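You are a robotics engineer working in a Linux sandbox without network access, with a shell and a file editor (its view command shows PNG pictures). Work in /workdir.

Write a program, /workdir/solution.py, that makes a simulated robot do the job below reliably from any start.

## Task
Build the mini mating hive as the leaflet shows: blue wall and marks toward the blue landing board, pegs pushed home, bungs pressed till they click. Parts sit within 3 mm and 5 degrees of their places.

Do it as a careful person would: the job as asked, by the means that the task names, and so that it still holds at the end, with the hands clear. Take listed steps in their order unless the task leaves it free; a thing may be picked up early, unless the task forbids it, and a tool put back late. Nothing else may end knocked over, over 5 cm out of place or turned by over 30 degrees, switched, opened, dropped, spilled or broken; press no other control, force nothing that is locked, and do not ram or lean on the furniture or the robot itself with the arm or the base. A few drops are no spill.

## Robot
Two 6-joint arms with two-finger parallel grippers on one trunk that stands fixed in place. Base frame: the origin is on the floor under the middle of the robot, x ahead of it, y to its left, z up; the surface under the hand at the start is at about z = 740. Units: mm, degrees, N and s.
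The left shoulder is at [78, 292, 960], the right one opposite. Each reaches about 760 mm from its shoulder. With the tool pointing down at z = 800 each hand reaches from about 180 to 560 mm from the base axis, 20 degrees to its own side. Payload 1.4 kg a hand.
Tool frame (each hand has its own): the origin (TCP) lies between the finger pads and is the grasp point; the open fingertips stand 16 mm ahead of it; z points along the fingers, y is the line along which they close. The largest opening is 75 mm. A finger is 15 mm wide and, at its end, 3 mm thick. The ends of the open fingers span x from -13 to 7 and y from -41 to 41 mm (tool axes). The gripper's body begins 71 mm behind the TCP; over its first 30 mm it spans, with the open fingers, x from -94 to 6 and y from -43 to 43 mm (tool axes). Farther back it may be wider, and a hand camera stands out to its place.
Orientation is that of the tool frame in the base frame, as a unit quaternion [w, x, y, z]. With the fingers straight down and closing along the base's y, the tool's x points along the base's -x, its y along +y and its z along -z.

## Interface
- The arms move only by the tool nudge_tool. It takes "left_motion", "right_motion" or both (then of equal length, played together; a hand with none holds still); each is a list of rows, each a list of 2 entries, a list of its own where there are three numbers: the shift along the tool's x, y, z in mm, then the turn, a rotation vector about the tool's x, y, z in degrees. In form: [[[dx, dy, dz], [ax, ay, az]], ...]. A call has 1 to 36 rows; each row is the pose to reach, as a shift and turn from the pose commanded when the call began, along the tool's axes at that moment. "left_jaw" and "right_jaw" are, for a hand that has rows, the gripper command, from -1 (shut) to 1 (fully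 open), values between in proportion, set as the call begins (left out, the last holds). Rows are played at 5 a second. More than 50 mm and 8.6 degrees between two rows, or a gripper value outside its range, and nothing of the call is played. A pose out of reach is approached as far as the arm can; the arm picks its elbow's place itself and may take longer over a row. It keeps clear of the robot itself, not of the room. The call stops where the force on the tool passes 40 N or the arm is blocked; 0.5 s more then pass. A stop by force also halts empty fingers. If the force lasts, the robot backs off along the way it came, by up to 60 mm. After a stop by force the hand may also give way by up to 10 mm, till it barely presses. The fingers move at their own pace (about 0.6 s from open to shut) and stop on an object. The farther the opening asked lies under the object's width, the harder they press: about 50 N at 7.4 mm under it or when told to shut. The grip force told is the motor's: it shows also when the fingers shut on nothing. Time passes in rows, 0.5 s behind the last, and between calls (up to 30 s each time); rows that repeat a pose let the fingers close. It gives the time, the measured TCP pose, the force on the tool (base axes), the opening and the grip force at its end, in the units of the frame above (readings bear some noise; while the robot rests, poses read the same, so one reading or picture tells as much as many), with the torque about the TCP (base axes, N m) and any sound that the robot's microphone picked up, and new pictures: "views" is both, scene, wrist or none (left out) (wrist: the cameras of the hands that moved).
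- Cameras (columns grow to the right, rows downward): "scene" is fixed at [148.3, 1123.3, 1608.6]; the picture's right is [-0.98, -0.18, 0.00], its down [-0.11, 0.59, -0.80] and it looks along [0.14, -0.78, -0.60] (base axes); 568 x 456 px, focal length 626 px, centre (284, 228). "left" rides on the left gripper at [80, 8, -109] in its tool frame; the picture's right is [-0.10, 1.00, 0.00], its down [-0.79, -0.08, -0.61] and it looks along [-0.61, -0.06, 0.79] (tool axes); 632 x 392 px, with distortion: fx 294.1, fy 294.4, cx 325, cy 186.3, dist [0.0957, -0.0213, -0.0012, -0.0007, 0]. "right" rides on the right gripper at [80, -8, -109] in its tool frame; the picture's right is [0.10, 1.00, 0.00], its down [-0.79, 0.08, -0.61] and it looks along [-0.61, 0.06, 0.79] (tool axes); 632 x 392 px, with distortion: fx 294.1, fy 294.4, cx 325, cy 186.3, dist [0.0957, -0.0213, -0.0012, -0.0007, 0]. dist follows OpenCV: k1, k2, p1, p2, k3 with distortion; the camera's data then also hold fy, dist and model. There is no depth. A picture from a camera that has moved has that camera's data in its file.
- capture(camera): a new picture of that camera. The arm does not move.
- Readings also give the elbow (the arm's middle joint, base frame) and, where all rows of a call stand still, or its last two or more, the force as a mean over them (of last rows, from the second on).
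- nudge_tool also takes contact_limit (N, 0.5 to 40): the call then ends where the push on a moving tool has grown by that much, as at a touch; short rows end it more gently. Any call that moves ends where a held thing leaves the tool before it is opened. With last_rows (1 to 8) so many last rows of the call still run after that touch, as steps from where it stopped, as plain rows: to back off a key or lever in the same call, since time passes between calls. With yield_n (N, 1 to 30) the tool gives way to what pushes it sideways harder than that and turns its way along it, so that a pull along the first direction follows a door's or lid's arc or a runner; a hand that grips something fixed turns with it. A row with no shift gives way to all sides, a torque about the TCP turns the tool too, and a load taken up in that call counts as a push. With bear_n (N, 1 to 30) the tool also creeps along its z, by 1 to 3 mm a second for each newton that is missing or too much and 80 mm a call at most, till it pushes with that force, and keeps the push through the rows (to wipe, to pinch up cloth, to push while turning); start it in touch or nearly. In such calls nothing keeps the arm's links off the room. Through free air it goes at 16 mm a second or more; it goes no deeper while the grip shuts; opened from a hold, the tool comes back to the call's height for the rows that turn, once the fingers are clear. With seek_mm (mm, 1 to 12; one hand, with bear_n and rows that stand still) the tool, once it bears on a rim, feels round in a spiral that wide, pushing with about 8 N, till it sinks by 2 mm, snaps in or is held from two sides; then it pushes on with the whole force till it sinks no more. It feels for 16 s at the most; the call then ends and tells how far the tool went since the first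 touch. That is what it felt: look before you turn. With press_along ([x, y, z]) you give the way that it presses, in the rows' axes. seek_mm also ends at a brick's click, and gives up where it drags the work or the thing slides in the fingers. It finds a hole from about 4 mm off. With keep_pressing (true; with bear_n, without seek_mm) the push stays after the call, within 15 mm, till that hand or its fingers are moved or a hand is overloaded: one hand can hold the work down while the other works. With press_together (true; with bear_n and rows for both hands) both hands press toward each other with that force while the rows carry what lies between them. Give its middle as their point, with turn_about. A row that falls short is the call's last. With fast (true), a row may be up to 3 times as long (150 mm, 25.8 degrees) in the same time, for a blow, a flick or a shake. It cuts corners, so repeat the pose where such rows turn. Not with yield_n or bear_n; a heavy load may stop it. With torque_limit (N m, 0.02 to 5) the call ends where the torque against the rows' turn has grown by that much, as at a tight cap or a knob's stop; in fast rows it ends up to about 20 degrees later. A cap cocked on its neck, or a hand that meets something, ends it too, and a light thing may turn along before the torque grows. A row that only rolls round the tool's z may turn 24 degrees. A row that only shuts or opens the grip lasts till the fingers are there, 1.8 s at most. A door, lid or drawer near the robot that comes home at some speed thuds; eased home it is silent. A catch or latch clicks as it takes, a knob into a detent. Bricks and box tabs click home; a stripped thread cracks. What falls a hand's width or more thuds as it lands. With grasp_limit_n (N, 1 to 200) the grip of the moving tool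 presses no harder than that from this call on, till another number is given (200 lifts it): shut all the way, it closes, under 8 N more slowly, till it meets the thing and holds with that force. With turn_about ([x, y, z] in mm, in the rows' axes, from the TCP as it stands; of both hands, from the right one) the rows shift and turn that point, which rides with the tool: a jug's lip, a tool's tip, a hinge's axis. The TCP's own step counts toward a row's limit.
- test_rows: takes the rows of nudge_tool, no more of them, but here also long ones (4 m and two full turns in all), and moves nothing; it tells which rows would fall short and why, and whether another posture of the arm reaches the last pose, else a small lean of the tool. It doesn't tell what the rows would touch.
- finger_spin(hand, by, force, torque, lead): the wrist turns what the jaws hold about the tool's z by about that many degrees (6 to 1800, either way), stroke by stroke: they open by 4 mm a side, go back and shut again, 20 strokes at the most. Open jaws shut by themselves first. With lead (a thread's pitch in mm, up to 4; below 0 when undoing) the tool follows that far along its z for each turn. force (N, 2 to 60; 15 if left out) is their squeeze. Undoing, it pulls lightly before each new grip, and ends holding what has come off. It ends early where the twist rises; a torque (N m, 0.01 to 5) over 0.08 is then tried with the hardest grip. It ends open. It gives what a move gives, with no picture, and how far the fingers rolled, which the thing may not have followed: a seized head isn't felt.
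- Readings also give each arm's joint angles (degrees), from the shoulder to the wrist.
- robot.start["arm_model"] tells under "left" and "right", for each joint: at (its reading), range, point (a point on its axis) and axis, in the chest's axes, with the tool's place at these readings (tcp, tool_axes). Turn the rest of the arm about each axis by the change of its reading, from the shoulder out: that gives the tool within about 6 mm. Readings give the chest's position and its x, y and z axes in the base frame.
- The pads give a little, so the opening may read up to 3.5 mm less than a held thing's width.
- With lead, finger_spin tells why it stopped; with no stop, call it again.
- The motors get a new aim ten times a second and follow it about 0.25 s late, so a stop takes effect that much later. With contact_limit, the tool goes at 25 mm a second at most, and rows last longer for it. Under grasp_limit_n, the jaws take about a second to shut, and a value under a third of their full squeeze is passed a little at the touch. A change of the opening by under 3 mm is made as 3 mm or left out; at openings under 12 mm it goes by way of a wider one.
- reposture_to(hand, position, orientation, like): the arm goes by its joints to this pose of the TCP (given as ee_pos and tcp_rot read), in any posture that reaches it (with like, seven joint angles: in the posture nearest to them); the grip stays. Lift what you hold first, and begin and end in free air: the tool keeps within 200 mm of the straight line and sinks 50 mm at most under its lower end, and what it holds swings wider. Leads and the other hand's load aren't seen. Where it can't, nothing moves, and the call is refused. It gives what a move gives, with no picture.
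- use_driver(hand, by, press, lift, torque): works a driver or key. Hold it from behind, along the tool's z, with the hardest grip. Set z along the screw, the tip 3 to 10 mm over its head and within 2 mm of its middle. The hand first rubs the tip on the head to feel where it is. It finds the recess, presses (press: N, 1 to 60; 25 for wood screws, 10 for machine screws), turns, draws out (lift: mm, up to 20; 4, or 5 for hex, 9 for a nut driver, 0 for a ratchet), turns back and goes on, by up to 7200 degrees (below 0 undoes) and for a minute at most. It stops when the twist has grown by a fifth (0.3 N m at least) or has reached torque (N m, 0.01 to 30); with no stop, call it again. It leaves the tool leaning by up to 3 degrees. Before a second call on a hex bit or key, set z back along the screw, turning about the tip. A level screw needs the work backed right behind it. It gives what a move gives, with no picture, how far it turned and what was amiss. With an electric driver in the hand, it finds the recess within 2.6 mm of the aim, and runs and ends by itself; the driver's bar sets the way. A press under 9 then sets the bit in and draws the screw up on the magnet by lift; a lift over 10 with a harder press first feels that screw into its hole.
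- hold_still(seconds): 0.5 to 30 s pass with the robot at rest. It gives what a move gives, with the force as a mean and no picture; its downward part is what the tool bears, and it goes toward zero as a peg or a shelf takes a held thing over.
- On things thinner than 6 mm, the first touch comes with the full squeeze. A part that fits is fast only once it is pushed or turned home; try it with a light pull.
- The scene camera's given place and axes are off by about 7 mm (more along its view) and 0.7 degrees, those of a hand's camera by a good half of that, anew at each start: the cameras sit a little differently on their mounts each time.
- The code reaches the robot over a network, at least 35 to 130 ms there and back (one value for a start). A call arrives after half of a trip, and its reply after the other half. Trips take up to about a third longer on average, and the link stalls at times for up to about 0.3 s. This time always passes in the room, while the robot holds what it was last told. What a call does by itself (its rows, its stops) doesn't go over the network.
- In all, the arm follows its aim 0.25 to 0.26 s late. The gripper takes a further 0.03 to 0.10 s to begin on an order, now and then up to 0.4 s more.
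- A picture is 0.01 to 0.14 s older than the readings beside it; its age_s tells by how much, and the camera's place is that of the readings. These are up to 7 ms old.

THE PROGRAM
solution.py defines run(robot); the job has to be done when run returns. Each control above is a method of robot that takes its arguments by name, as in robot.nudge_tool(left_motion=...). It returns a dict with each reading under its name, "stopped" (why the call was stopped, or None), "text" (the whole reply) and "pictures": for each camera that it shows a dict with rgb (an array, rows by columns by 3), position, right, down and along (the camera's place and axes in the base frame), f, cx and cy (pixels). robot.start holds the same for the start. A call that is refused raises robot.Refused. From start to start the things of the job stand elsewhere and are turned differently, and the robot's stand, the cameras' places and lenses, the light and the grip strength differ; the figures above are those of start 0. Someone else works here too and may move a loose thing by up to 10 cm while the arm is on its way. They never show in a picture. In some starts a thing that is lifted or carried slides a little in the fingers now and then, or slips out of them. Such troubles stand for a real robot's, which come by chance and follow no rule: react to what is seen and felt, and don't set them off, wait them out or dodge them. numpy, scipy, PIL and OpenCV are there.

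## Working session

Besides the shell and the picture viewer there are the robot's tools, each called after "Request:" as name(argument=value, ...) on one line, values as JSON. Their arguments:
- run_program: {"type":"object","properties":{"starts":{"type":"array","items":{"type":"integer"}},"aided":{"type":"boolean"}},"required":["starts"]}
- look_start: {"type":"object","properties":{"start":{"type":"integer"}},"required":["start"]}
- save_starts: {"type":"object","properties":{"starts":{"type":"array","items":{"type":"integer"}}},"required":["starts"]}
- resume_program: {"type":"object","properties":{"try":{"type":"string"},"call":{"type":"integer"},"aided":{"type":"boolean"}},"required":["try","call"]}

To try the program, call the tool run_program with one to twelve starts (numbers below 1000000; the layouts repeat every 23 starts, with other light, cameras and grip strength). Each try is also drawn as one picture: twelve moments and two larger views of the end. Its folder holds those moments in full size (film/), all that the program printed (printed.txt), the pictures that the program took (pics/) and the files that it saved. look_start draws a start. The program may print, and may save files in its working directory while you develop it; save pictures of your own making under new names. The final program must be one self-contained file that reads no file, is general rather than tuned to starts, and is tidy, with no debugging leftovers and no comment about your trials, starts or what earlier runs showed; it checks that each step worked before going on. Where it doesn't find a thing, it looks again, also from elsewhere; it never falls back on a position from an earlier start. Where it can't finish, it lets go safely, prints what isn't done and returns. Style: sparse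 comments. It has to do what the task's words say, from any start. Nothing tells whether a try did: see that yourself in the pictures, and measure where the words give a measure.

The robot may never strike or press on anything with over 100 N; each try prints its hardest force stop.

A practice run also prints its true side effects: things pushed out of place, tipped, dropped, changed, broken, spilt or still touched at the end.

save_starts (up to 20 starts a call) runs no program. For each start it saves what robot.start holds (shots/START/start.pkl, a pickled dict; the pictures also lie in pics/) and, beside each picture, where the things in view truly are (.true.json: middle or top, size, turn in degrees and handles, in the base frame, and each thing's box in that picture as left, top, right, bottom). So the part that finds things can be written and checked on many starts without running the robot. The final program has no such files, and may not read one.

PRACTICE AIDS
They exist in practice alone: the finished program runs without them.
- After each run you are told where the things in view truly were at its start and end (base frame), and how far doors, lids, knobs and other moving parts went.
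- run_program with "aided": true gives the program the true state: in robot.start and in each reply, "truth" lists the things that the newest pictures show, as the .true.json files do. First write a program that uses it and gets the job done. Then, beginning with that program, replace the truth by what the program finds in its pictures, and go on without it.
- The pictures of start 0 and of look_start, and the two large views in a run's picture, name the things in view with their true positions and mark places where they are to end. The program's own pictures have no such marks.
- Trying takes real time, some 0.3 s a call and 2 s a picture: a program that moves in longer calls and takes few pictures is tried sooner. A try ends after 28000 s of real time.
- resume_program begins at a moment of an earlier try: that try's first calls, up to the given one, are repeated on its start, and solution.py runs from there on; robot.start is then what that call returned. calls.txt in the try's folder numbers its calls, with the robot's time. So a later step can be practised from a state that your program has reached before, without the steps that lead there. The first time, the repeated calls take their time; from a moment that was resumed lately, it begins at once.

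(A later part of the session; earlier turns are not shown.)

```bash
cd /workdir; cat src/g_space.py src/h_hand.py
```

```text
# ---------------------------------------------------------------- room to move (boxes: their poses and half sizes)

MM_PER_DEGREE = np.array([8, 8, 7, 4, 3.5, 2.5])
LINK_BLOCKS = {1: extent(-42, 42, -45, 45, 140, 300), 2: extent(-42, 245, -42, 42, -38, 95), 3: extent(-75, 75, -42, 42, -110, 40)}
HAND_BLOCKS = np.array([extent(-97, 9, -47, 47, -104, -64), extent(-82, -6, -38, 38, -170, -104),
                        extent(-6, 62, -24, 24, -160, -104), extent(58, 104, -28, 28, -142, -90)])


def finger_blocks():
    z, back, _, outer = np.array(FINGER[::-1]).T
    cuts = [16, 11, 4, -8, -18, -28, -38, -70]
    return np.array([extent(np.interp(low, z, back), 6.5, 0, np.interp(low, z, outer), low, high) for high, low in zip(cuts, cuts[1:])])


FINGER_BLOCKS = finger_blocks()


def placed(T, blocks):
    boxes = np.repeat(T[..., None, :, :], blocks.shape[-2], -3)
    boxes[..., :3, 3] += (T[..., None, :3, :3] @ blocks[..., :3, None])[..., 0]
    return boxes, np.broadcast_to(blocks[..., 3:], boxes.shape[:-2] + (3,))


def joined(boxes):
    return np.concatenate([T for T, _ in boxes], -3), np.concatenate([half for _, half in boxes], -2)


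def hand_boxes(T, opening):
    finger = FINGER_BLOCKS + np.asarray(opening)[..., None, None] * [0, .5, 0, 0, 0, 0]
    return joined([placed(T, finger), placed(T, finger * [1, -1, 1, 1, 1, 1]), placed(T, HAND_BLOCKS)])


def arm_boxes(arm, q, opening, load=None):
    """Boxes of an arm at these motor angles; load is (shape, its pose in the tool)."""
    frames = [arm.base() @ frame for frame in links(arm.side, arm.true_angles(q, 0))]
    boxes = [hand_boxes(frames[6], opening)] + [placed(frames[k], block[None]) for k, block in LINK_BLOCKS.items()]
    return joined(boxes + ([placed(frames[6] @ load[1], load[0].blocks)] if load else []))


def separation(A, a, B, b):
    """The widest gap between pairs of boxes along any separating axis; negative where they overlap."""
    M = inv(A) @ B
    R, Q, t, i, j = M[:, :3, :3], abs(M[:, :3, :3]), M[:, :3, 3:], [1, 2, 0], [2, 0, 1]
    a, b = a[:, :, None], b[:, None, :]
    faces_a = abs(t) - a - (Q * b).sum(2, keepdims=True)
    faces_b = abs((t * R).sum(1, keepdims=True)) - b - (Q * a).sum(1, keepdims=True)
    edges = abs(t[:, j] * R[:, i] - t[:, i] * R[:, j]) - a[:, i] * Q[:, j] - a[:, j] * Q[:, i] - b[:, :, i] * Q[:, :, j] - b[:, :, j] * Q[:, :, i]
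    edges = np.where(Q < .999, edges / np.sqrt(np.maximum(1 - Q * Q, 1e-3)), -1e3)
    return np.maximum(np.maximum(faces_a, faces_b), edges).max((1, 2), initial=-1e3)


def clearance(movers, obstacles, reach=30.):
    """For each row of moving boxes the least gap to the obstacles, up to the reach."""
    (A, a), (B, b), result = movers, obstacles, np.full(len(movers[0]), float(reach))
    span = (abs(B[:, :3, :3]) @ b[..., None])[..., 0] + reach
    for first in range(0, len(A), 200):
        T, half = A[first:first + 200].reshape(-1, 4, 4), a[first:first + 200].reshape(-1, 3)
        size = (abs(T[:, :3, :3]) @ half[..., None])[..., 0]
        low, high = T[:, :3, 3] - size, T[:, :3, 3] + size
        near = np.flatnonzero(((B[:, :3, 3] + span > np.fmin.reduce(low)) & (B[:, :3, 3] - span < np.fmax.reduce(high))).all(1))
        touching = True
        for k in range(3):
            touching = touching & (B[near, k, 3] + span[near, k] > low[:, k, None]) & (B[near, k, 3] - span[near, k] < high[:, k, None])
        i, j = np.nonzero(touching)
        np.minimum.at(result, first + i // A.shape[1], separation(T[i], half[i], B[near[j]], b[near[j]]))
    return result


def strain(q):
    """How awkward a posture is; infinite where the arm cannot hold it."""
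    spare = np.minimum(q - np.maximum(Q_MIN, [-120, -45, 26, -90, 20, -120]), np.minimum(Q_MAX, [120, 120, 170, 90, 160, 120]) - q)
    cost = (np.maximum(1 - spare / [20, 20, 25, 8, 25, 15], 0) ** 2).sum(-1) + (abs(q[..., 4] - 90) / 70) ** 2
    return np.where((spare > .5).all(-1), cost, np.inf)


def find_path(side, start, goal, room):
    """Postures from start to goal between which straight moves keep clear; room gives the clearance of postures."""
    ends = np.array([start, goal])
    cramped = room(ends)

    def free(q):
        ramps = .7 * cramped - 1 + margin / 120 * cdist(q * MM_PER_DEGREE, ends * MM_PER_DEGREE)
        return room(q) >= np.minimum(ramps.min(1), margin)

    def passable(a, b):
        q = np.linspace(a, b, int(norm((a - b) * MM_PER_DEGREE) / 14) + 3)[1:-1]
        return free(q[len(q) // 6::len(q) // 3 + 1]).all() and free(q).all()

    for count, margin in ((150, 22), (400, 20), (600, 13)):
        if passable(start, goal):
            return ends
        along, size = np.clip(rng.uniform(-.5, 1.5, (count, 1)), 0, 1), rng.uniform(0, count / 250, (count, 1))
        Ts = forward(side, start + along * (goal - start))
        Ts[:, :3, 3] += rng.normal(size=(count, 3)) * 60 * size + rng.uniform(10, 180, (count, 1)) * UP
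        nodes = inverse(side, Ts) + rng.normal(size=(count, 6)) * [4, 4, 6, 14, 12, 18] * size
        nodes[:, 3] = np.minimum(nodes[:, 3], 84)
        nodes = nodes[strain(nodes) < 3]
        nodes = np.vstack([ends, nodes[free(nodes)]])
        lengths, proven = cdist(nodes * MM_PER_DEGREE, nodes * MM_PER_DEGREE) ** 1.15 + 150, set()
        for _ in range(count):
            previous, path = dijkstra(lengths, indices=0, return_predecessors=True)[1], [1]
            if previous[1] < 0:
                break
            while path[0]:
                path.insert(0, previous[path[0]])
            for a, b in zip(path, path[1:]):
                if (a, b) not in proven and not passable(nodes[a], nodes[b]):
                    lengths[a, b] = lengths[b, a] = 0
                    break
                proven.add((a, b))
            else:
                return nodes[path]
    return None


# ---------------------------------------------------------------- grasps

PAD = np.array([(x, 0, z) for z in np.arange(15, -14, -2.) for x in np.arange(5.5, -26, -2) if x > -5.8 - .75 * (16 - z)])
HAND_CORNERS = np.array([(6.5, 0, 16), (-9, 0, 16), (-97, 47, -64), (9, 47, -64), (104, 28, -90)]).T
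FINGER_PLAY, HOVER = 9.5, 55.


def backed(distance):
    return pose([0, 0, -distance])


@functools.lru_cache(None)
def grasps_of(shape):
    """Tool poses in the part's frame, with the width they pinch and a cost for how badly they hold."""
    poses, widths, costs = [], [], []
    for (axis, block), angle, flip in itertools.product(shape.grips, range(0, 360, 15), (1, -1)):
        centre, half, y = block[:3], block[3:], np.eye(3)[axis] * flip
        z = rot(np.eye(3)[axis] * angle) @ np.eye(3)[axis - 1]
        x = np.cross(y, z)
        across = abs(x) @ half
        for offset in np.linspace(-across, across, 2 * int(np.clip(across / 3.5, 2, 7)) + 1)[1:-1]:
            line = centre + offset * x + np.arange(-150, 150.)[:, None] * z
            inside = line[(abs(line - centre) <= half + .01).all(1)]
            for depth in [d for d in (4, 8, 12, 17, 25) if d < len(inside) + 6 and (d > 4 or len(inside) < 8 or half[axis] > 8)]:
                T = pose(inside[0] + (depth - 16) * z, np.c_[x, y, z])
                touch = apply(T, PAD)
                touch = touch[(abs(touch - centre) <= half + .01).all(1)]
                if len(touch) >= 7:
                    lever = norm(touch.mean(0) - shape.weight_centre)
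                    poses.append(T)
                    widths.append(2 * half[axis])
                    costs.append(14 / len(touch) + 2 / norm(touch.std(0)) + (lever / 70) ** 2 + .15 * (angle % 90 > 0))
    poses, widths, costs = np.array(poses), np.array(widths), np.array(costs)
    room = np.min([clearance(hand_boxes(poses @ backed(d), widths + FINGER_PLAY), placed(np.eye(4), shape.blocks), 3) for d in (0, 15, 35)], 0)
    keep = (room > 1.2) & (costs < 5)
    return poses[keep], widths[keep], costs[keep]


def way_between(T, end):
    """The motions that take a part from a pose part of the way, and all the way, to another."""
    return np.array([blend(T, end, .4), end]) @ inv(T)


def lifting(height):
    return way_between(np.eye(4), pose(height * UP))


def reach_costs(hand, tools, widths, out):
    """The strain of holding a part with the tool at these poses, of backing off, and of taking the part along a way out."""
    x, y, z, height = (tools[..., 2, k, None] for k in range(4))
    lowest = (height + x * HAND_CORNERS[0] + z * HAND_CORNERS[2] - abs(y) * np.maximum(HAND_CORNERS[1], (widths[:, None] + FINGER_PLAY) / 2 + 3)).min(-1)
    costs, chosen = np.full(lowest.shape, np.inf), (lowest > TABLE_Z + .8) & (z[..., 0] < .5)
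    costs[chosen] = strain(hand.angles_for(tools[chosen]))
    chosen = np.isfinite(costs)
    costs[chosen] += (strain(hand.angles_for(tools[chosen] @ backed(HOVER))) + strain(hand.angles_for(out[1] @ tools[chosen]))) / 3
    return costs


def crowding(hand, tools, widths, out, obstacles):
    """A cost for how little room the hand has at these poses and on its ways to them."""
    room = np.full(len(tools), 8.)
    for moved, back, extra in ((np.eye(4), 0, 0), (np.eye(4), 18, 1), (np.eye(4), HOVER, 6), (out[0], 0, 1), (out[1], 0, 3)):
        alive = np.flatnonzero(room > .8)
        q = hand.angles_for(moved @ tools[alive] @ backed(back))
        room[alive] = np.minimum(room[alive], clearance(arm_boxes(hand, q, widths[alive] + FINGER_PLAY), obstacles, 8 + extra) - extra)
    return np.where(room > .8, 3 / np.maximum(room, .8) - .375, np.inf)


def hold_costs(hand, Ts, poses, widths, out, obstacles, extra=0):
    """For each grasp the least cost over these alternative poses of the part, and which pose has it."""
    tools = Ts[:, None] @ poses
    costs = reach_costs(hand, tools, widths, out) + np.reshape(extra, (-1, 1))
    i, j = np.nonzero(np.isfinite(costs))
    costs[i, j] += crowding(hand, tools[i, j], widths[j], out, obstacles)
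    return costs.min(0), costs.argmin(0)

# ---------------------------------------------------------------- moving a hand

STANDOFF, SHOULDER = 4.5, np.eye(6)[1]


def eased(count):
    return (1 - np.cos(np.pi * np.arange(1, count + 1) / count)) / 2


class Trouble(Exception):
    """A step did not go as planned."""


class NoWay(Trouble):
    """An arm cannot get to a pose."""


class Mislaid(Trouble):
    def __init__(self, part):
        super().__init__(f"the {part.name} is not where it was thought to be")
        self.part = part


class Hand(ArmModel):
    """A joint slides when its command leads it by its friction, and rests when the command is on it. The friction is learnt on the way."""
    STIFFNESS = np.array([80, 80, 80, 10, 10, 10]) * RAD * 1000
    EXTRA_LAG = np.array([.1, 0, 0, .45, .4, .45])
    SCATTER = np.array([.8, .8, .8, .08, .08, .08])

    def __init__(self, world, name, robot):
        super().__init__(world, name)
        self.robot, self.load, self.width, self.adrift, self.clicked = robot, None, 0., False, False
        self.learnt, self.doubt = np.r_[np.ones(6), np.zeros(7)], np.diag(np.r_[[.13] * 6, [.06] * 6, 0] ** 2)
        world.arms.append(self)
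        self.read(robot.start)

    def read(self, reply):
        super().read(reply)
        self.reply, self.posture = reply, (self.q, self.play, self.opening)

    def take_in(self, reply):
        self.clicked |= "snap" in reply["text"] or "click" in reply["text"]
        for hand in self.world.arms:
            hand.read(reply)
            if reply["stopped"] or f"{hand.name} hand out of reach" in reply["text"]:
                hand.command, hand.adrift = hand.q, True

    @property
    def empty(self):
        return self.opening < 1.1

    def carry(self, part, width=0.):
        self.load, self.width = part, width or self.width
        self.doubt[12] = self.doubt[:, 12] = 0
        self.learnt[12] = part.shape.weight if part else 0
        self.doubt[12, 12] = (self.learnt[12] / 2) ** 2

    def boxes(self, q, opening=None):
        return arm_boxes(self, q, self.opening if opening is None else opening, self.load and (self.load.shape, self.load.local))

    def motion(self, q, points):
        """How points of the tool frame move for one degree of each joint."""
        twists, points = joint_twists(self.side, q), apply(forward(self.side, q), np.reshape(points, (-1, 3)))
        return twists[:3] + np.cross(twists[3:].T, points[:, None]).transpose(0, 2, 1) * RAD

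    def give(self, q, point, force):
        """The lead of the commands that makes a point of the tool push with this force."""
        return force @ self.motion(q, point)[0] / RAD / self.STIFFNESS

    def lead(self, q, ways):
        """The lead that slides the joints these ways, and how it depends on what is learnt."""
        lever = self.motion(q, [-44, 0, -136])[0, 2] / RAD / 1000
        friction = [.59, .04, .45, .78, .73, .88] + abs(lever) * [0, 3.8, 1.9, 4.1, 20, 0]
        weight = self.give(q, apply(self.load.local, self.load.shape.weight_centre), UP) if self.load else np.zeros(6)
        terms = np.c_[np.diag(ways * friction), np.eye(6), weight]
        return terms @ self.learnt + lever * [0, .6, .77, .65, 11, 0], terms

    def scatter(self, q):
        """Covariance of where the sliding joints end up."""
        J = np.linalg.inv(adjoint(inv(forward(self.side, q))) @ joint_twists(self.side, q)) * self.SCATTER
        return J @ J.T + .07 ** 2 * np.eye(6)

    def nudge(self, rows, opening=None, **options):
        if opening is not None:
            options[self.name + "_jaw"] = float(np.clip(opening / 37.5 - 1, -1, 1))
        options[self.name + "_motion"] = [[row[:3].tolist(), row[3:].tolist()] for row in rows]
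        self.take_in(self.robot.nudge_tool(**options))

    def send(self, commands, opening=None):
        commands = np.clip(commands, Q_MIN - .4, Q_MAX + .4)
        if not np.isfinite(commands).all():
            raise Trouble("a pose is out of reach")
        for first in range(0, len(commands), 36):
            self.regain_track()
            batch, before = commands[first:first + 36], self.command
            self.command = batch[-1]
            try:
                self.nudge([untwist(inv(forward(self.side, before)) @ T) for T in forward(self.side, batch)], None if first else opening, fast=True)
            except self.robot.Refused as reason:
                self.command, self.adrift = before, True
                raise Trouble(f"the {self.name} arm refused a move: {reason}")
            if self.reply["stopped"]:
                raise Trouble(f"the {self.name} arm {self.reply['stopped']}")
            if self.load and self.empty:
                raise Mislaid(self.load)

    def regain_track(self):
        """Rows count from the command, which a stop changes. This sets it to the present pose."""
        if self.adrift:
            position, orientation, angles = (list(self.reply[f"{self.name}_{key}"]) for key in ("ee_pos", "tcp_rot", "joint angles"))
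            with contextlib.suppress(self.robot.Refused):
                reply = self.robot.reposture_to(hand=self.name, position=position, orientation=orientation, like=angles)
                self.command, self.adrift = self.q, False
                self.take_in(reply)

    def drive(self, path, opening=None, free=False, extra=0):
        """Goes through these postures, one a row. Joints that would hardly move are left at rest."""
        path = np.vstack([self.link, path])
        if not np.isfinite(path).all():
            raise Trouble("a pose is out of reach")
        path = np.where(np.ptp(path, axis=0) > .06, path, path[0])
        steps = np.diff(np.vstack([path[0], path, path[-1]]), axis=0)
        ways = np.sign(np.where(steps[:-1] != 0, steps[:-1], steps[1:]))
        commands = path + [self.lead(q, way)[0] for q, way in zip(path, ways)] + extra
        commands[1:-1] += self.EXTRA_LAG * (steps[1:-2] + steps[2:-1]) / 2
        self.send(np.vstack([commands, commands[-1]]), opening)
        slid = (ways[-1] != 0) & (ways[-1] * (path[-1] - path[max(len(path) - 4, 0)]) > .15)
        if free and slid.any():
            H, miss = self.lead(path[-1], ways[-1])[1][slid], (path[-1] - self.link)[slid]
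            self.doubt += np.diag(np.r_[[.008] * 12, 0] ** 2)
            precision = np.linalg.inv(H @ self.doubt @ H.T + self.scatter(path[-1])[np.ix_(slid, slid)])
            surprise = miss @ precision @ miss
            gain = self.doubt @ H.T @ precision / max(1, surprise / 10) * (surprise < 40)
            self.learnt, self.doubt = self.learnt + gain @ miss, self.doubt - gain @ H @ self.doubt
            self.adrift |= bool(surprise > 60)
            if surprise > 40: say("   surprise", round(surprise), miss.round(1), slid * 1)  #dev

    def follow(self, path, opening=None):
        rows = []
        for a, b in zip(path, path[1:]):
            shift, turn = gap(forward(self.side, a), forward(self.side, b))
            rows += [a + (b - a) * share for share in eased(int(max(shift / 40, turn / 9, abs(b - a).max() / 8)) + 3)]
        self.drive(rows, opening)

    def line(self, start, T):
        """Postures that take the tool straight from a posture to a pose."""
        begin = self.tool_at(start)
        shift, turn = gap(begin, T)
        shares = eased(int(np.sqrt(max(shift, 3 * turn))) + 1)
        path = self.angles_for(np.array([blend(begin, T, share) for share in shares]))
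        return path + np.outer(1 - shares, start - self.angles_for(begin))

    def glide(self, T, opening=None, free=True):
        self.drive(self.line(self.link, T), opening, free)

    def aim(self, points, goals, axes, slack, usual, beyond):
        """Trims the arm until the shoulder alone would lower points of the tool to their goals. Gives its step to there and beyond."""
        for tries in range(9):
            A, b = axes @ self.motion(self.link, points), (goals - apply(self.T, points)) @ axes.T
            rate, height = A[:, 2].mean(0), -b[:, 2].mean()
            rise = SHOULDER / rate[1]
            A, b = (A - (A @ rise)[..., None] * rate) / slack[:, None], (b + height * A @ rise) / slack
            say("      aim", abs(b).max(0).round(1), round(height, 1), (usual - self.link + height * rise).round(1))  #dev
            if abs(b).max() < 1 + max(tries - 4, 0) / 4 or tries == 8:
                return -(height + beyond) * rise
            change = self.best_trim(A.reshape(-1, 6) / np.sqrt(len(b)), b.ravel() / np.sqrt(len(b)), usual - self.link)
            if not STANDOFF - 1.5 < height + rate @ change < STANDOFF + 2.5:
                change += rise * (STANDOFF - height - rate @ change)
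            self.drive([self.link + .7 * change, self.link + change], free=True)

    def best_trim(self, A, b, stray):
        """The change of a few joints that best solves A @ change = b, as each joint that moves adds its scatter."""
        options, scatter = [], self.scatter(self.link)
        for chosen in map(np.array, itertools.product((False, True), repeat=6)):
            if chosen.any() and not chosen[1]:
                B = A * chosen
                change = np.linalg.solve(B.T @ B + np.eye(6) / 2, B.T @ b + stray * chosen / 2)
                cost = norm(b - B @ change) ** 2 + (np.trace(B @ scatter @ B.T) + norm(stray - change) ** 2) / 2
                options.append((cost + 9 * (abs(change[chosen]).min() < .07), change))
        return min(options, key=lambda option: option[0])[1]

    def swing(self, q, point, shift):
        """The turn of shoulder and wrist that shifts a point of the tool."""
        return np.linalg.solve(self.motion(q, point)[0][:, [1, 3, 4]], shift) @ np.eye(6)[[1, 3, 4]]

    def rises(self, q, point, way):
        """1 if swinging the wrist along this way lifts a point of the tool, -1 if it lowers it."""
        return 1 if self.swing(q, point, way)[1] > 0 else -1

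    def bear(self, point, force, shift=np.zeros(3)):
        """Pushes with a point of the tool while shoulder and wrist shift it a little."""
        q, step = self.link, self.swing(self.link, point, shift)
        ways = np.sign(step + SHOULDER * .03)
        command = q + step + self.lead(q, ways)[0] + self.give(q, point, force)
        self.send(self.command + np.outer([.25, .45, .6, .75, .9, 1, 1], command - self.command))

    def click_home(self, point):
        """Presses down with a point of the tool, harder and harder, till something clicks or the wrist can do no more."""
        for force in range(4, 33, 4):
            if not self.clicked and abs(self.give(self.link, point, force * UP)).max() < 11.5:
                self.bear(point, -force * UP)
                say("   pressed", force, self.T[2, 3].round(1), self.reply[self.name + "_wrist_force"], self.clicked)  #dev

    def set_jaw(self, opening, **options):
        self.nudge([np.zeros(6)], opening, **options)

    def relax(self):
        self.send([self.link + self.lead(self.link, np.zeros(6))[0]])
```

```bash
cd /workdir; cat src/i_site.py
```

```text
# ---------------------------------------------------------------- the table: moving over it and looking at it

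def facing(yaw=0, pitch=0, roll=0):
    """A tool orientation: straight down, then raised by pitch toward the heading yaw and rolled about its own axis."""
    return rz(yaw) @ ry(-pitch) @ DOWN @ rz(roll)


# x, y, heading and pitch of the left hand; the right hand takes the mirror images
OVERVIEW = np.array([(380, 120, 0, 0), (460, 120, 90, 0), (260, -60, 30, 0), (370, -30, -25, 18), (260, 240, 30, 0), (260, 360, -30, 0),
                     (420, 480, -60, 0), (460, 480, -90, 0), (460, 360, -60, 0), (500, 240, -120, 0)])
LOOKOUTS = np.array([pose(R=facing(yaw, pitch, roll)) @ backed(distance) for yaw in range(-150, 151, 25) for distance in (85, 130, 185, 250)
                     for pitch, roll in [(0, 0), *itertools.product((25, 50, 70), (-45, 0, 45))]])
PARKED = np.array([-57., 10, 82, 72, 90, 0])


class Site:
    def __init__(self, robot):
        self.robot, self.world = robot, World()
        self.hands = [Hand(self.world, name, robot) for name in ("left", "right")]
        self.room, self.leaflet, self.floor, self.wall_rack, self.frame_rack, self.small_rack = (Body(self.world, *entry, loose=False) for entry in (
            ("room", room_shape(rect(-800, 2400, -2400, 2400))), ("leaflet", leaflet_shape()), ("floor", floor_shape()),
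            ("wall rack", rack_shape(85, 12.5, WALL_PITCH, 5, (38, 52, 4, 10, 43))), ("frame rack", rack_shape(60, 19, FRAME_PITCH, 4, (40, 52, 9, 15, 34))),
            ("small rack", small_rack_shape())))
        self.parts = [Body(self.world, name, shape) for name, shape, count in (
            ("blue wall", end_wall_shape(BLUE), 1), ("green wall", end_wall_shape(GREEN), 1), ("partition", partition_shape(), 1),
            ("long wall", long_wall_shape(), 2), ("frame", frame_shape(), 4), ("lid", lid_shape(), 1), ("cover", cover_shape(), 1),
            ("cup", cup_shape(), 1), ("ladder", ladder_shape(), 1), ("screen", screen_shape(), 1), ("yellow slide", slide_shape(YELLOW), 1),
            ("white slide", slide_shape(WHITE), 1), ("bung", bung_shape(), 2), ("peg", peg_shape(), 2)) for _ in range(count)]
        self.small_parts = self.named("yellow slide", "white slide", "bung", "peg")
        self.bases = [self.floor, self.wall_rack, self.frame_rack, self.small_rack]
        self.fitted, self.certainty, self.outline, self.samples = self.bases + self.parts, {self.floor: 1}, None, {}
        self.room.reset(np.eye(4), np.zeros(6))

    def named(self, *names):
        return [part for part in self.parts if part.name in names]

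    def other(self, hand):
        return self.hands[hand is self.hands[0]]

    def obstacles(self, *without):
        return joined([placed(b.T, b.shape.blocks) for b in self.world.bodies if b.known and b not in without and b.parent not in self.hands])

    def travel(self, hand, T, opening=None, corridor=()):
        """Takes a hand to a pose. An empty other hand makes way if it blocks the path, or the corridor to be used next."""
        other, goal = self.other(hand), hand.angles_for(T)
        if not np.isfinite(goal).all():
            raise NoWay("a pose is out of reach")
        widest = max(hand.opening, opening or 0)
        crowded = clearance(hand.boxes(np.array([goal, *corridor]), widest), other.boxes(other.q)).min() < 20
        for make_way in (crowded, True):
            if make_way and not other.load:
                self.park(other)
            if self.move(hand, goal, opening):
                return
        raise NoWay(f"no free way for the {hand.name} arm")

    def move(self, hand, goal, opening=None):
        other, widest = self.other(hand), max(hand.opening, opening or 0)
        obstacles = joined([self.obstacles(), other.boxes(other.q)])
        path = find_path(hand.side, hand.q, goal, lambda q: clearance(hand.boxes(q, widest), obstacles))
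        if path is not None:
            hand.follow(path, opening)
        return path is not None

    def park(self, hand):
        if abs(hand.q - PARKED).max() > 4 and not self.move(hand, PARKED):
            raise NoWay(f"the {hand.name} arm cannot make way")

    def photograph(self, *hands):
        reply = self.robot.nudge_tool(views="wrist", **{hand.name + "_motion": [[[0, 0, 0], [0, 0, 0]]] for hand in hands})
        hands[0].take_in(reply)
        return [View(reply["pictures"][hand.name], hand, [h.posture for h in self.hands]) for hand in hands]

    def study(self, views):
        """Refines all that is known. Gives for each body the share of edges found on it and on what it holds, NaN if it did not show."""
        found, shown = collections.Counter(), collections.Counter()
        for view in views:
            self.world.recall(view)
            for body, (share, count) in self.world.observe(view.arm, view, self.fitted).items():
                for whole in (body, body.parent):
                    found[whole] += share * count
                    shown[whole] += count
        self.world.recall()
        say("   see", "".join(v.arm.name[0] for v in views), " ".join(f"{short(b)}:{found[b] / shown[b] * 100:.0f}/{shown[b]}" for b in self.fitted if shown[b] >= 8))  #dev
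        return {body: found[body] / shown[body] if shown[body] >= (12 if body.loose else 50) else np.nan for body in self.fitted}

    def look(self, hands, *suspects):
        """A suspect that fits the new pictures badly may have moved, and is tried again with more freedom."""
        views = self.photograph(*hands)
        shares = self.study(views)
        for body in suspects:
            if shares[body] < .62:
                before = self.world.snapshot()
                body.shake(5)
                again = self.study(views)
                if again[body] > max(shares[body] + .08, body.least):
                    say("   shifted", body.name, untwist(inv(before[0][1][self.world.bodies.index(body)]) @ body.local).round(1))  #dev
                    shares = again
                else:
                    self.world.restore(before)
        return shares

    def lookout(self, hands, scenery, seen_from, avoid=(), nearest=0):
        """The hand and its pose that show most of the first of these (shape, pose) from a new side, keeping off some boxes."""
        centre, best = apply(scenery[0][1], scenery[0][0].centre), (0, None, None)
        obstacles, Ts = joined([self.obstacles(), *avoid]), pose(centre) @ LOOKOUTS[norm(LOOKOUTS[:, :3, 3], axis=1) > nearest]
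        for hand in hands:
            q, eyes, view = hand.angles_for(Ts), Ts @ hand.mount(), self.samples[hand]
            toward = eyes[:, :3, 3] - centre
            distance = norm(toward, axis=1)
            novelty = cdist(toward / distance[:, None], [unit(point - centre) for point in seen_from] + [-UP]).min(1).clip(0, 1)
            merit = np.nan_to_num(novelty / (2 + strain(q)) / (900 + norm((q - hand.q) * MM_PER_DEGREE, axis=1)))
            usable = np.flatnonzero(merit)
            usable = usable[clearance(hand.boxes(q[usable]), obstacles) > 25]
            for k in usable[np.argsort(-(merit / distance * rng.uniform(.6, 1, len(merit)))[usable])[:12]]:
                eye = inv(eyes[k])
                items = [(shape, eye @ T) for shape, T in scenery + [(hand.shape, Ts[k])] if shape is scenery[0][0] or view.may_show(shape, eye @ T)]
                best = max(best, (merit[k] * (len(view.edges(items, [0], eye[:3, 2], 6.)[0]) + 1), hand, Ts[k]), key=lambda entry: entry[0])
        return best[1:]

    def scenery(self, *without):
        return [(b.shape, b.T) for b in self.world.bodies if b.known and b not in without]

    def look_round(self, body, *distances):
        """Pictures from several sides of where something was last known to be, from at least these distances."""
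        views, holders = [], [hand for hand in self.hands if hand.load]
        places = [hand.camera()[:3, 3] for hand in holders]
        for nearest in distances:
            hand, T = self.lookout([h for h in self.hands if not h.load], [(body.shape, body.T)] + self.scenery(body) + [(h.shape, h.T) for h in holders],
                                   places, [h.boxes(h.q) for h in holders], nearest)
            if hand:
                places.append((T @ hand.mount())[:3, 3])
                with contextlib.suppress(NoWay):
                    self.travel(hand, T)
                    views += self.photograph(hand)
        return views

    def look_over(self, scatter=0):
        """Pictures of the whole table; with scatter, from new places."""
        views = []
        for hand in [h for h in self.hands if not h.load]:
            for x, y, yaw, pitch in OVERVIEW + scatter * rng.uniform(-1, 1, OVERVIEW.shape) * [1, 1, 1, 0]:
                T = pose([x, y * hand.side, 965], facing(yaw * hand.side, pitch))
                q = hand.angles_for(T[None])
                if (q < Q_MAX).all() and clearance(hand.boxes(q), self.obstacles())[0] > 15:
                    with contextlib.suppress(NoWay):
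                        self.park(self.other(hand))
                        self.travel(hand, T)
                        views += self.photograph(hand)
        return views

    def calibrate(self, view):
        """Ties a hand's camera to the floor of the hive, if the view shows it."""
        world, floor, before = self.world, self.floor, self.world.snapshot()
        found = Finder(world, [view], [floor]).search([(floor.shape, np.eye(4))], np.array([150, -300, 755.]), (800, 500, 755),
                                                      ON_TABLE @ pose(R=rz(-90)), 8., turn=60)
        for _, T in distinct(found, floor.shape, 3):
            if not floor.known:
                floor.reset(T, LYING * [99, 99, 0, 0, 0, 30])
            world.constrain(adjoint(inv(floor.T)) @ (floor.jacobian() - view.arm.jacobian(True)), untwist(inv(floor.T) @ T), [7, 7, 40, 9, 9, 3])
            if world.observe(view.arm, view, [floor]).get(floor, [0])[0] > .7:
                return True
            world.restore(before)
        return False

    def search(self, body, views, rests=(), around=None, **hints):
        """Looks for a body in these views, all over the table or around a point."""
        built = any(part.parent is self.floor for part in self.parts)
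        low = np.r_[np.maximum(self.outline.min(0) - 30, (100, -650)), TABLE_Z + 1]
        high = np.r_[np.minimum(self.outline.max(0), (860, 720)), TABLE_Z + (175 if built or body.shape.radius > 70 else 105)]
        if around is not None:
            low[:2], high[:2] = around[:2] - 115 - body.shape.radius, around[:2] + 115 + body.shape.radius
            high[2] = max(high[2], around[2] + body.shape.radius)
        self.certainty[body] = locate(self.world, body, views, low, high, rests, **hints)
        self.world.recall()
        say("  search", body.name, round(self.certainty[body], 2), around is not None, body.T[:3, 3].round(), rotvec(body.T[:3, :3]).round())  #dev
        return self.certainty[body] > LIKELY

    def survey(self):
        for hand in self.hands:
            self.samples[hand] = View(self.robot.start["pictures"][hand.name])
            self.world.find_fingers(hand, self.samples[hand])
        views = []
        for scatter in (0, 25, 40):
            views += self.look_over(scatter)
            if all(any(self.calibrate(view) for view in self.floor_views(views) if view.arm is hand) for hand in self.hands) and self.find_racks(views):
                return self.take_stock(views)
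        raise Trouble("the floor of the hive and the racks were not all found")

    def floor_views(self, views):
        return best_views(self.world, self.floor.T[:3, 3] if self.floor.known else [440, 80, TABLE_Z], views)

    def find_racks(self, views):
        self.study(self.floor_views(views)[:8])
        self.outline = Finder(self.world, views).table_outline()
        self.room.shape = room_shape(self.outline)
        return all(self.search(rack, views, [ON_TABLE], contents=[(part, pose([0, pitch * k, 10])) for k, part in enumerate(self.named(*names))])
                   for rack, pitch, names in ((self.wall_rack, WALL_PITCH, ("blue wall", "green wall", "partition", "long wall")), (self.frame_rack, FRAME_PITCH, ("frame",))))

    def take_stock(self, views):
        world = self.world
        for part in self.named("lid", "cover"):
            self.search(part, views, [ON_TABLE])
        self.study(views)
        found = Finder(world, views).search([(self.leaflet.shape, np.eye(4))], np.array([self.floor.T[0, 3] + 60, -650, 725]), np.array([1000, 720, 830]),
                                            ON_TABLE @ pose(R=rz(-90) @ rx(-33)), 8., turn=25)
        world.restore(winner(trials(world, [(self.leaflet, np.eye(4))], distinct(found, self.leaflet.shape, 4), views, LYING * 3)).state)
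        for body in self.named("cup", "ladder", "screen") + [self.small_rack]:
            self.search(body, views, [ON_TABLE])
        for slide, y in zip(self.named("yellow slide", "white slide"), (-20, 26)):
            self.search(slide, views, [rest for rest, _ in slide.shape.rests[:4]], likely=[self.small_rack.T @ pose([0, y, 10], rz(a)) for a in HALF_TURN])
        for part in self.named("bung", "peg"):
            self.search(part, views)
        for part in self.parts:
            if self.certainty.setdefault(part, 1) < .55:
                self.search(part, views, [ON_TABLE] if part.shape.radius > 55 else [], likely=[part.T])
        self.study(views)

    def find(self, body):
        """Looks for something again: close to where it was, then all over the table."""
        say(" find", body.name)  #dev
        body.shake(3)
        views = self.look_round(body, 180, 180, 0, 0)
        for everywhere in (False, True):
            if everywhere:
                views += self.look_over(25)
            shares = self.study(views)
            for base in self.bases:
                if base is not body and shares[base] < base.least - .1:
                    self.relocate(base, views, everywhere)
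            if self.relocate(body, views, everywhere):
                return
        raise Trouble(f"the {body.name} was not found")

    def relocate(self, body, views, everywhere):
        """Finds a body with all that it holds. One that has not moved after all shows faintly, and is trusted on fewer edges."""
        last, parent, before = body.T, body.parent, self.world.snapshot()
        rests = [pose(last[2, 3] * UP, last[:3, :3])] + [rest for rest, _ in body.shape.rests[:3]] if body.loose else [ON_TABLE]
        if not self.search(body, views, rests, None if everywhere else apply(last, body.shape.centre), likely=[last],
                           contents=[(part, part.local) for part in self.parts if part.parent is body]):
            self.world.restore(before)
            return False
        say("  moved by", np.round(difference(body.shape, last, body.T), 1))  #dev
        if max(difference(body.shape, last, body.T)) < 3:
            body.attach(parent)
            body.least = FAINT
        return True
```

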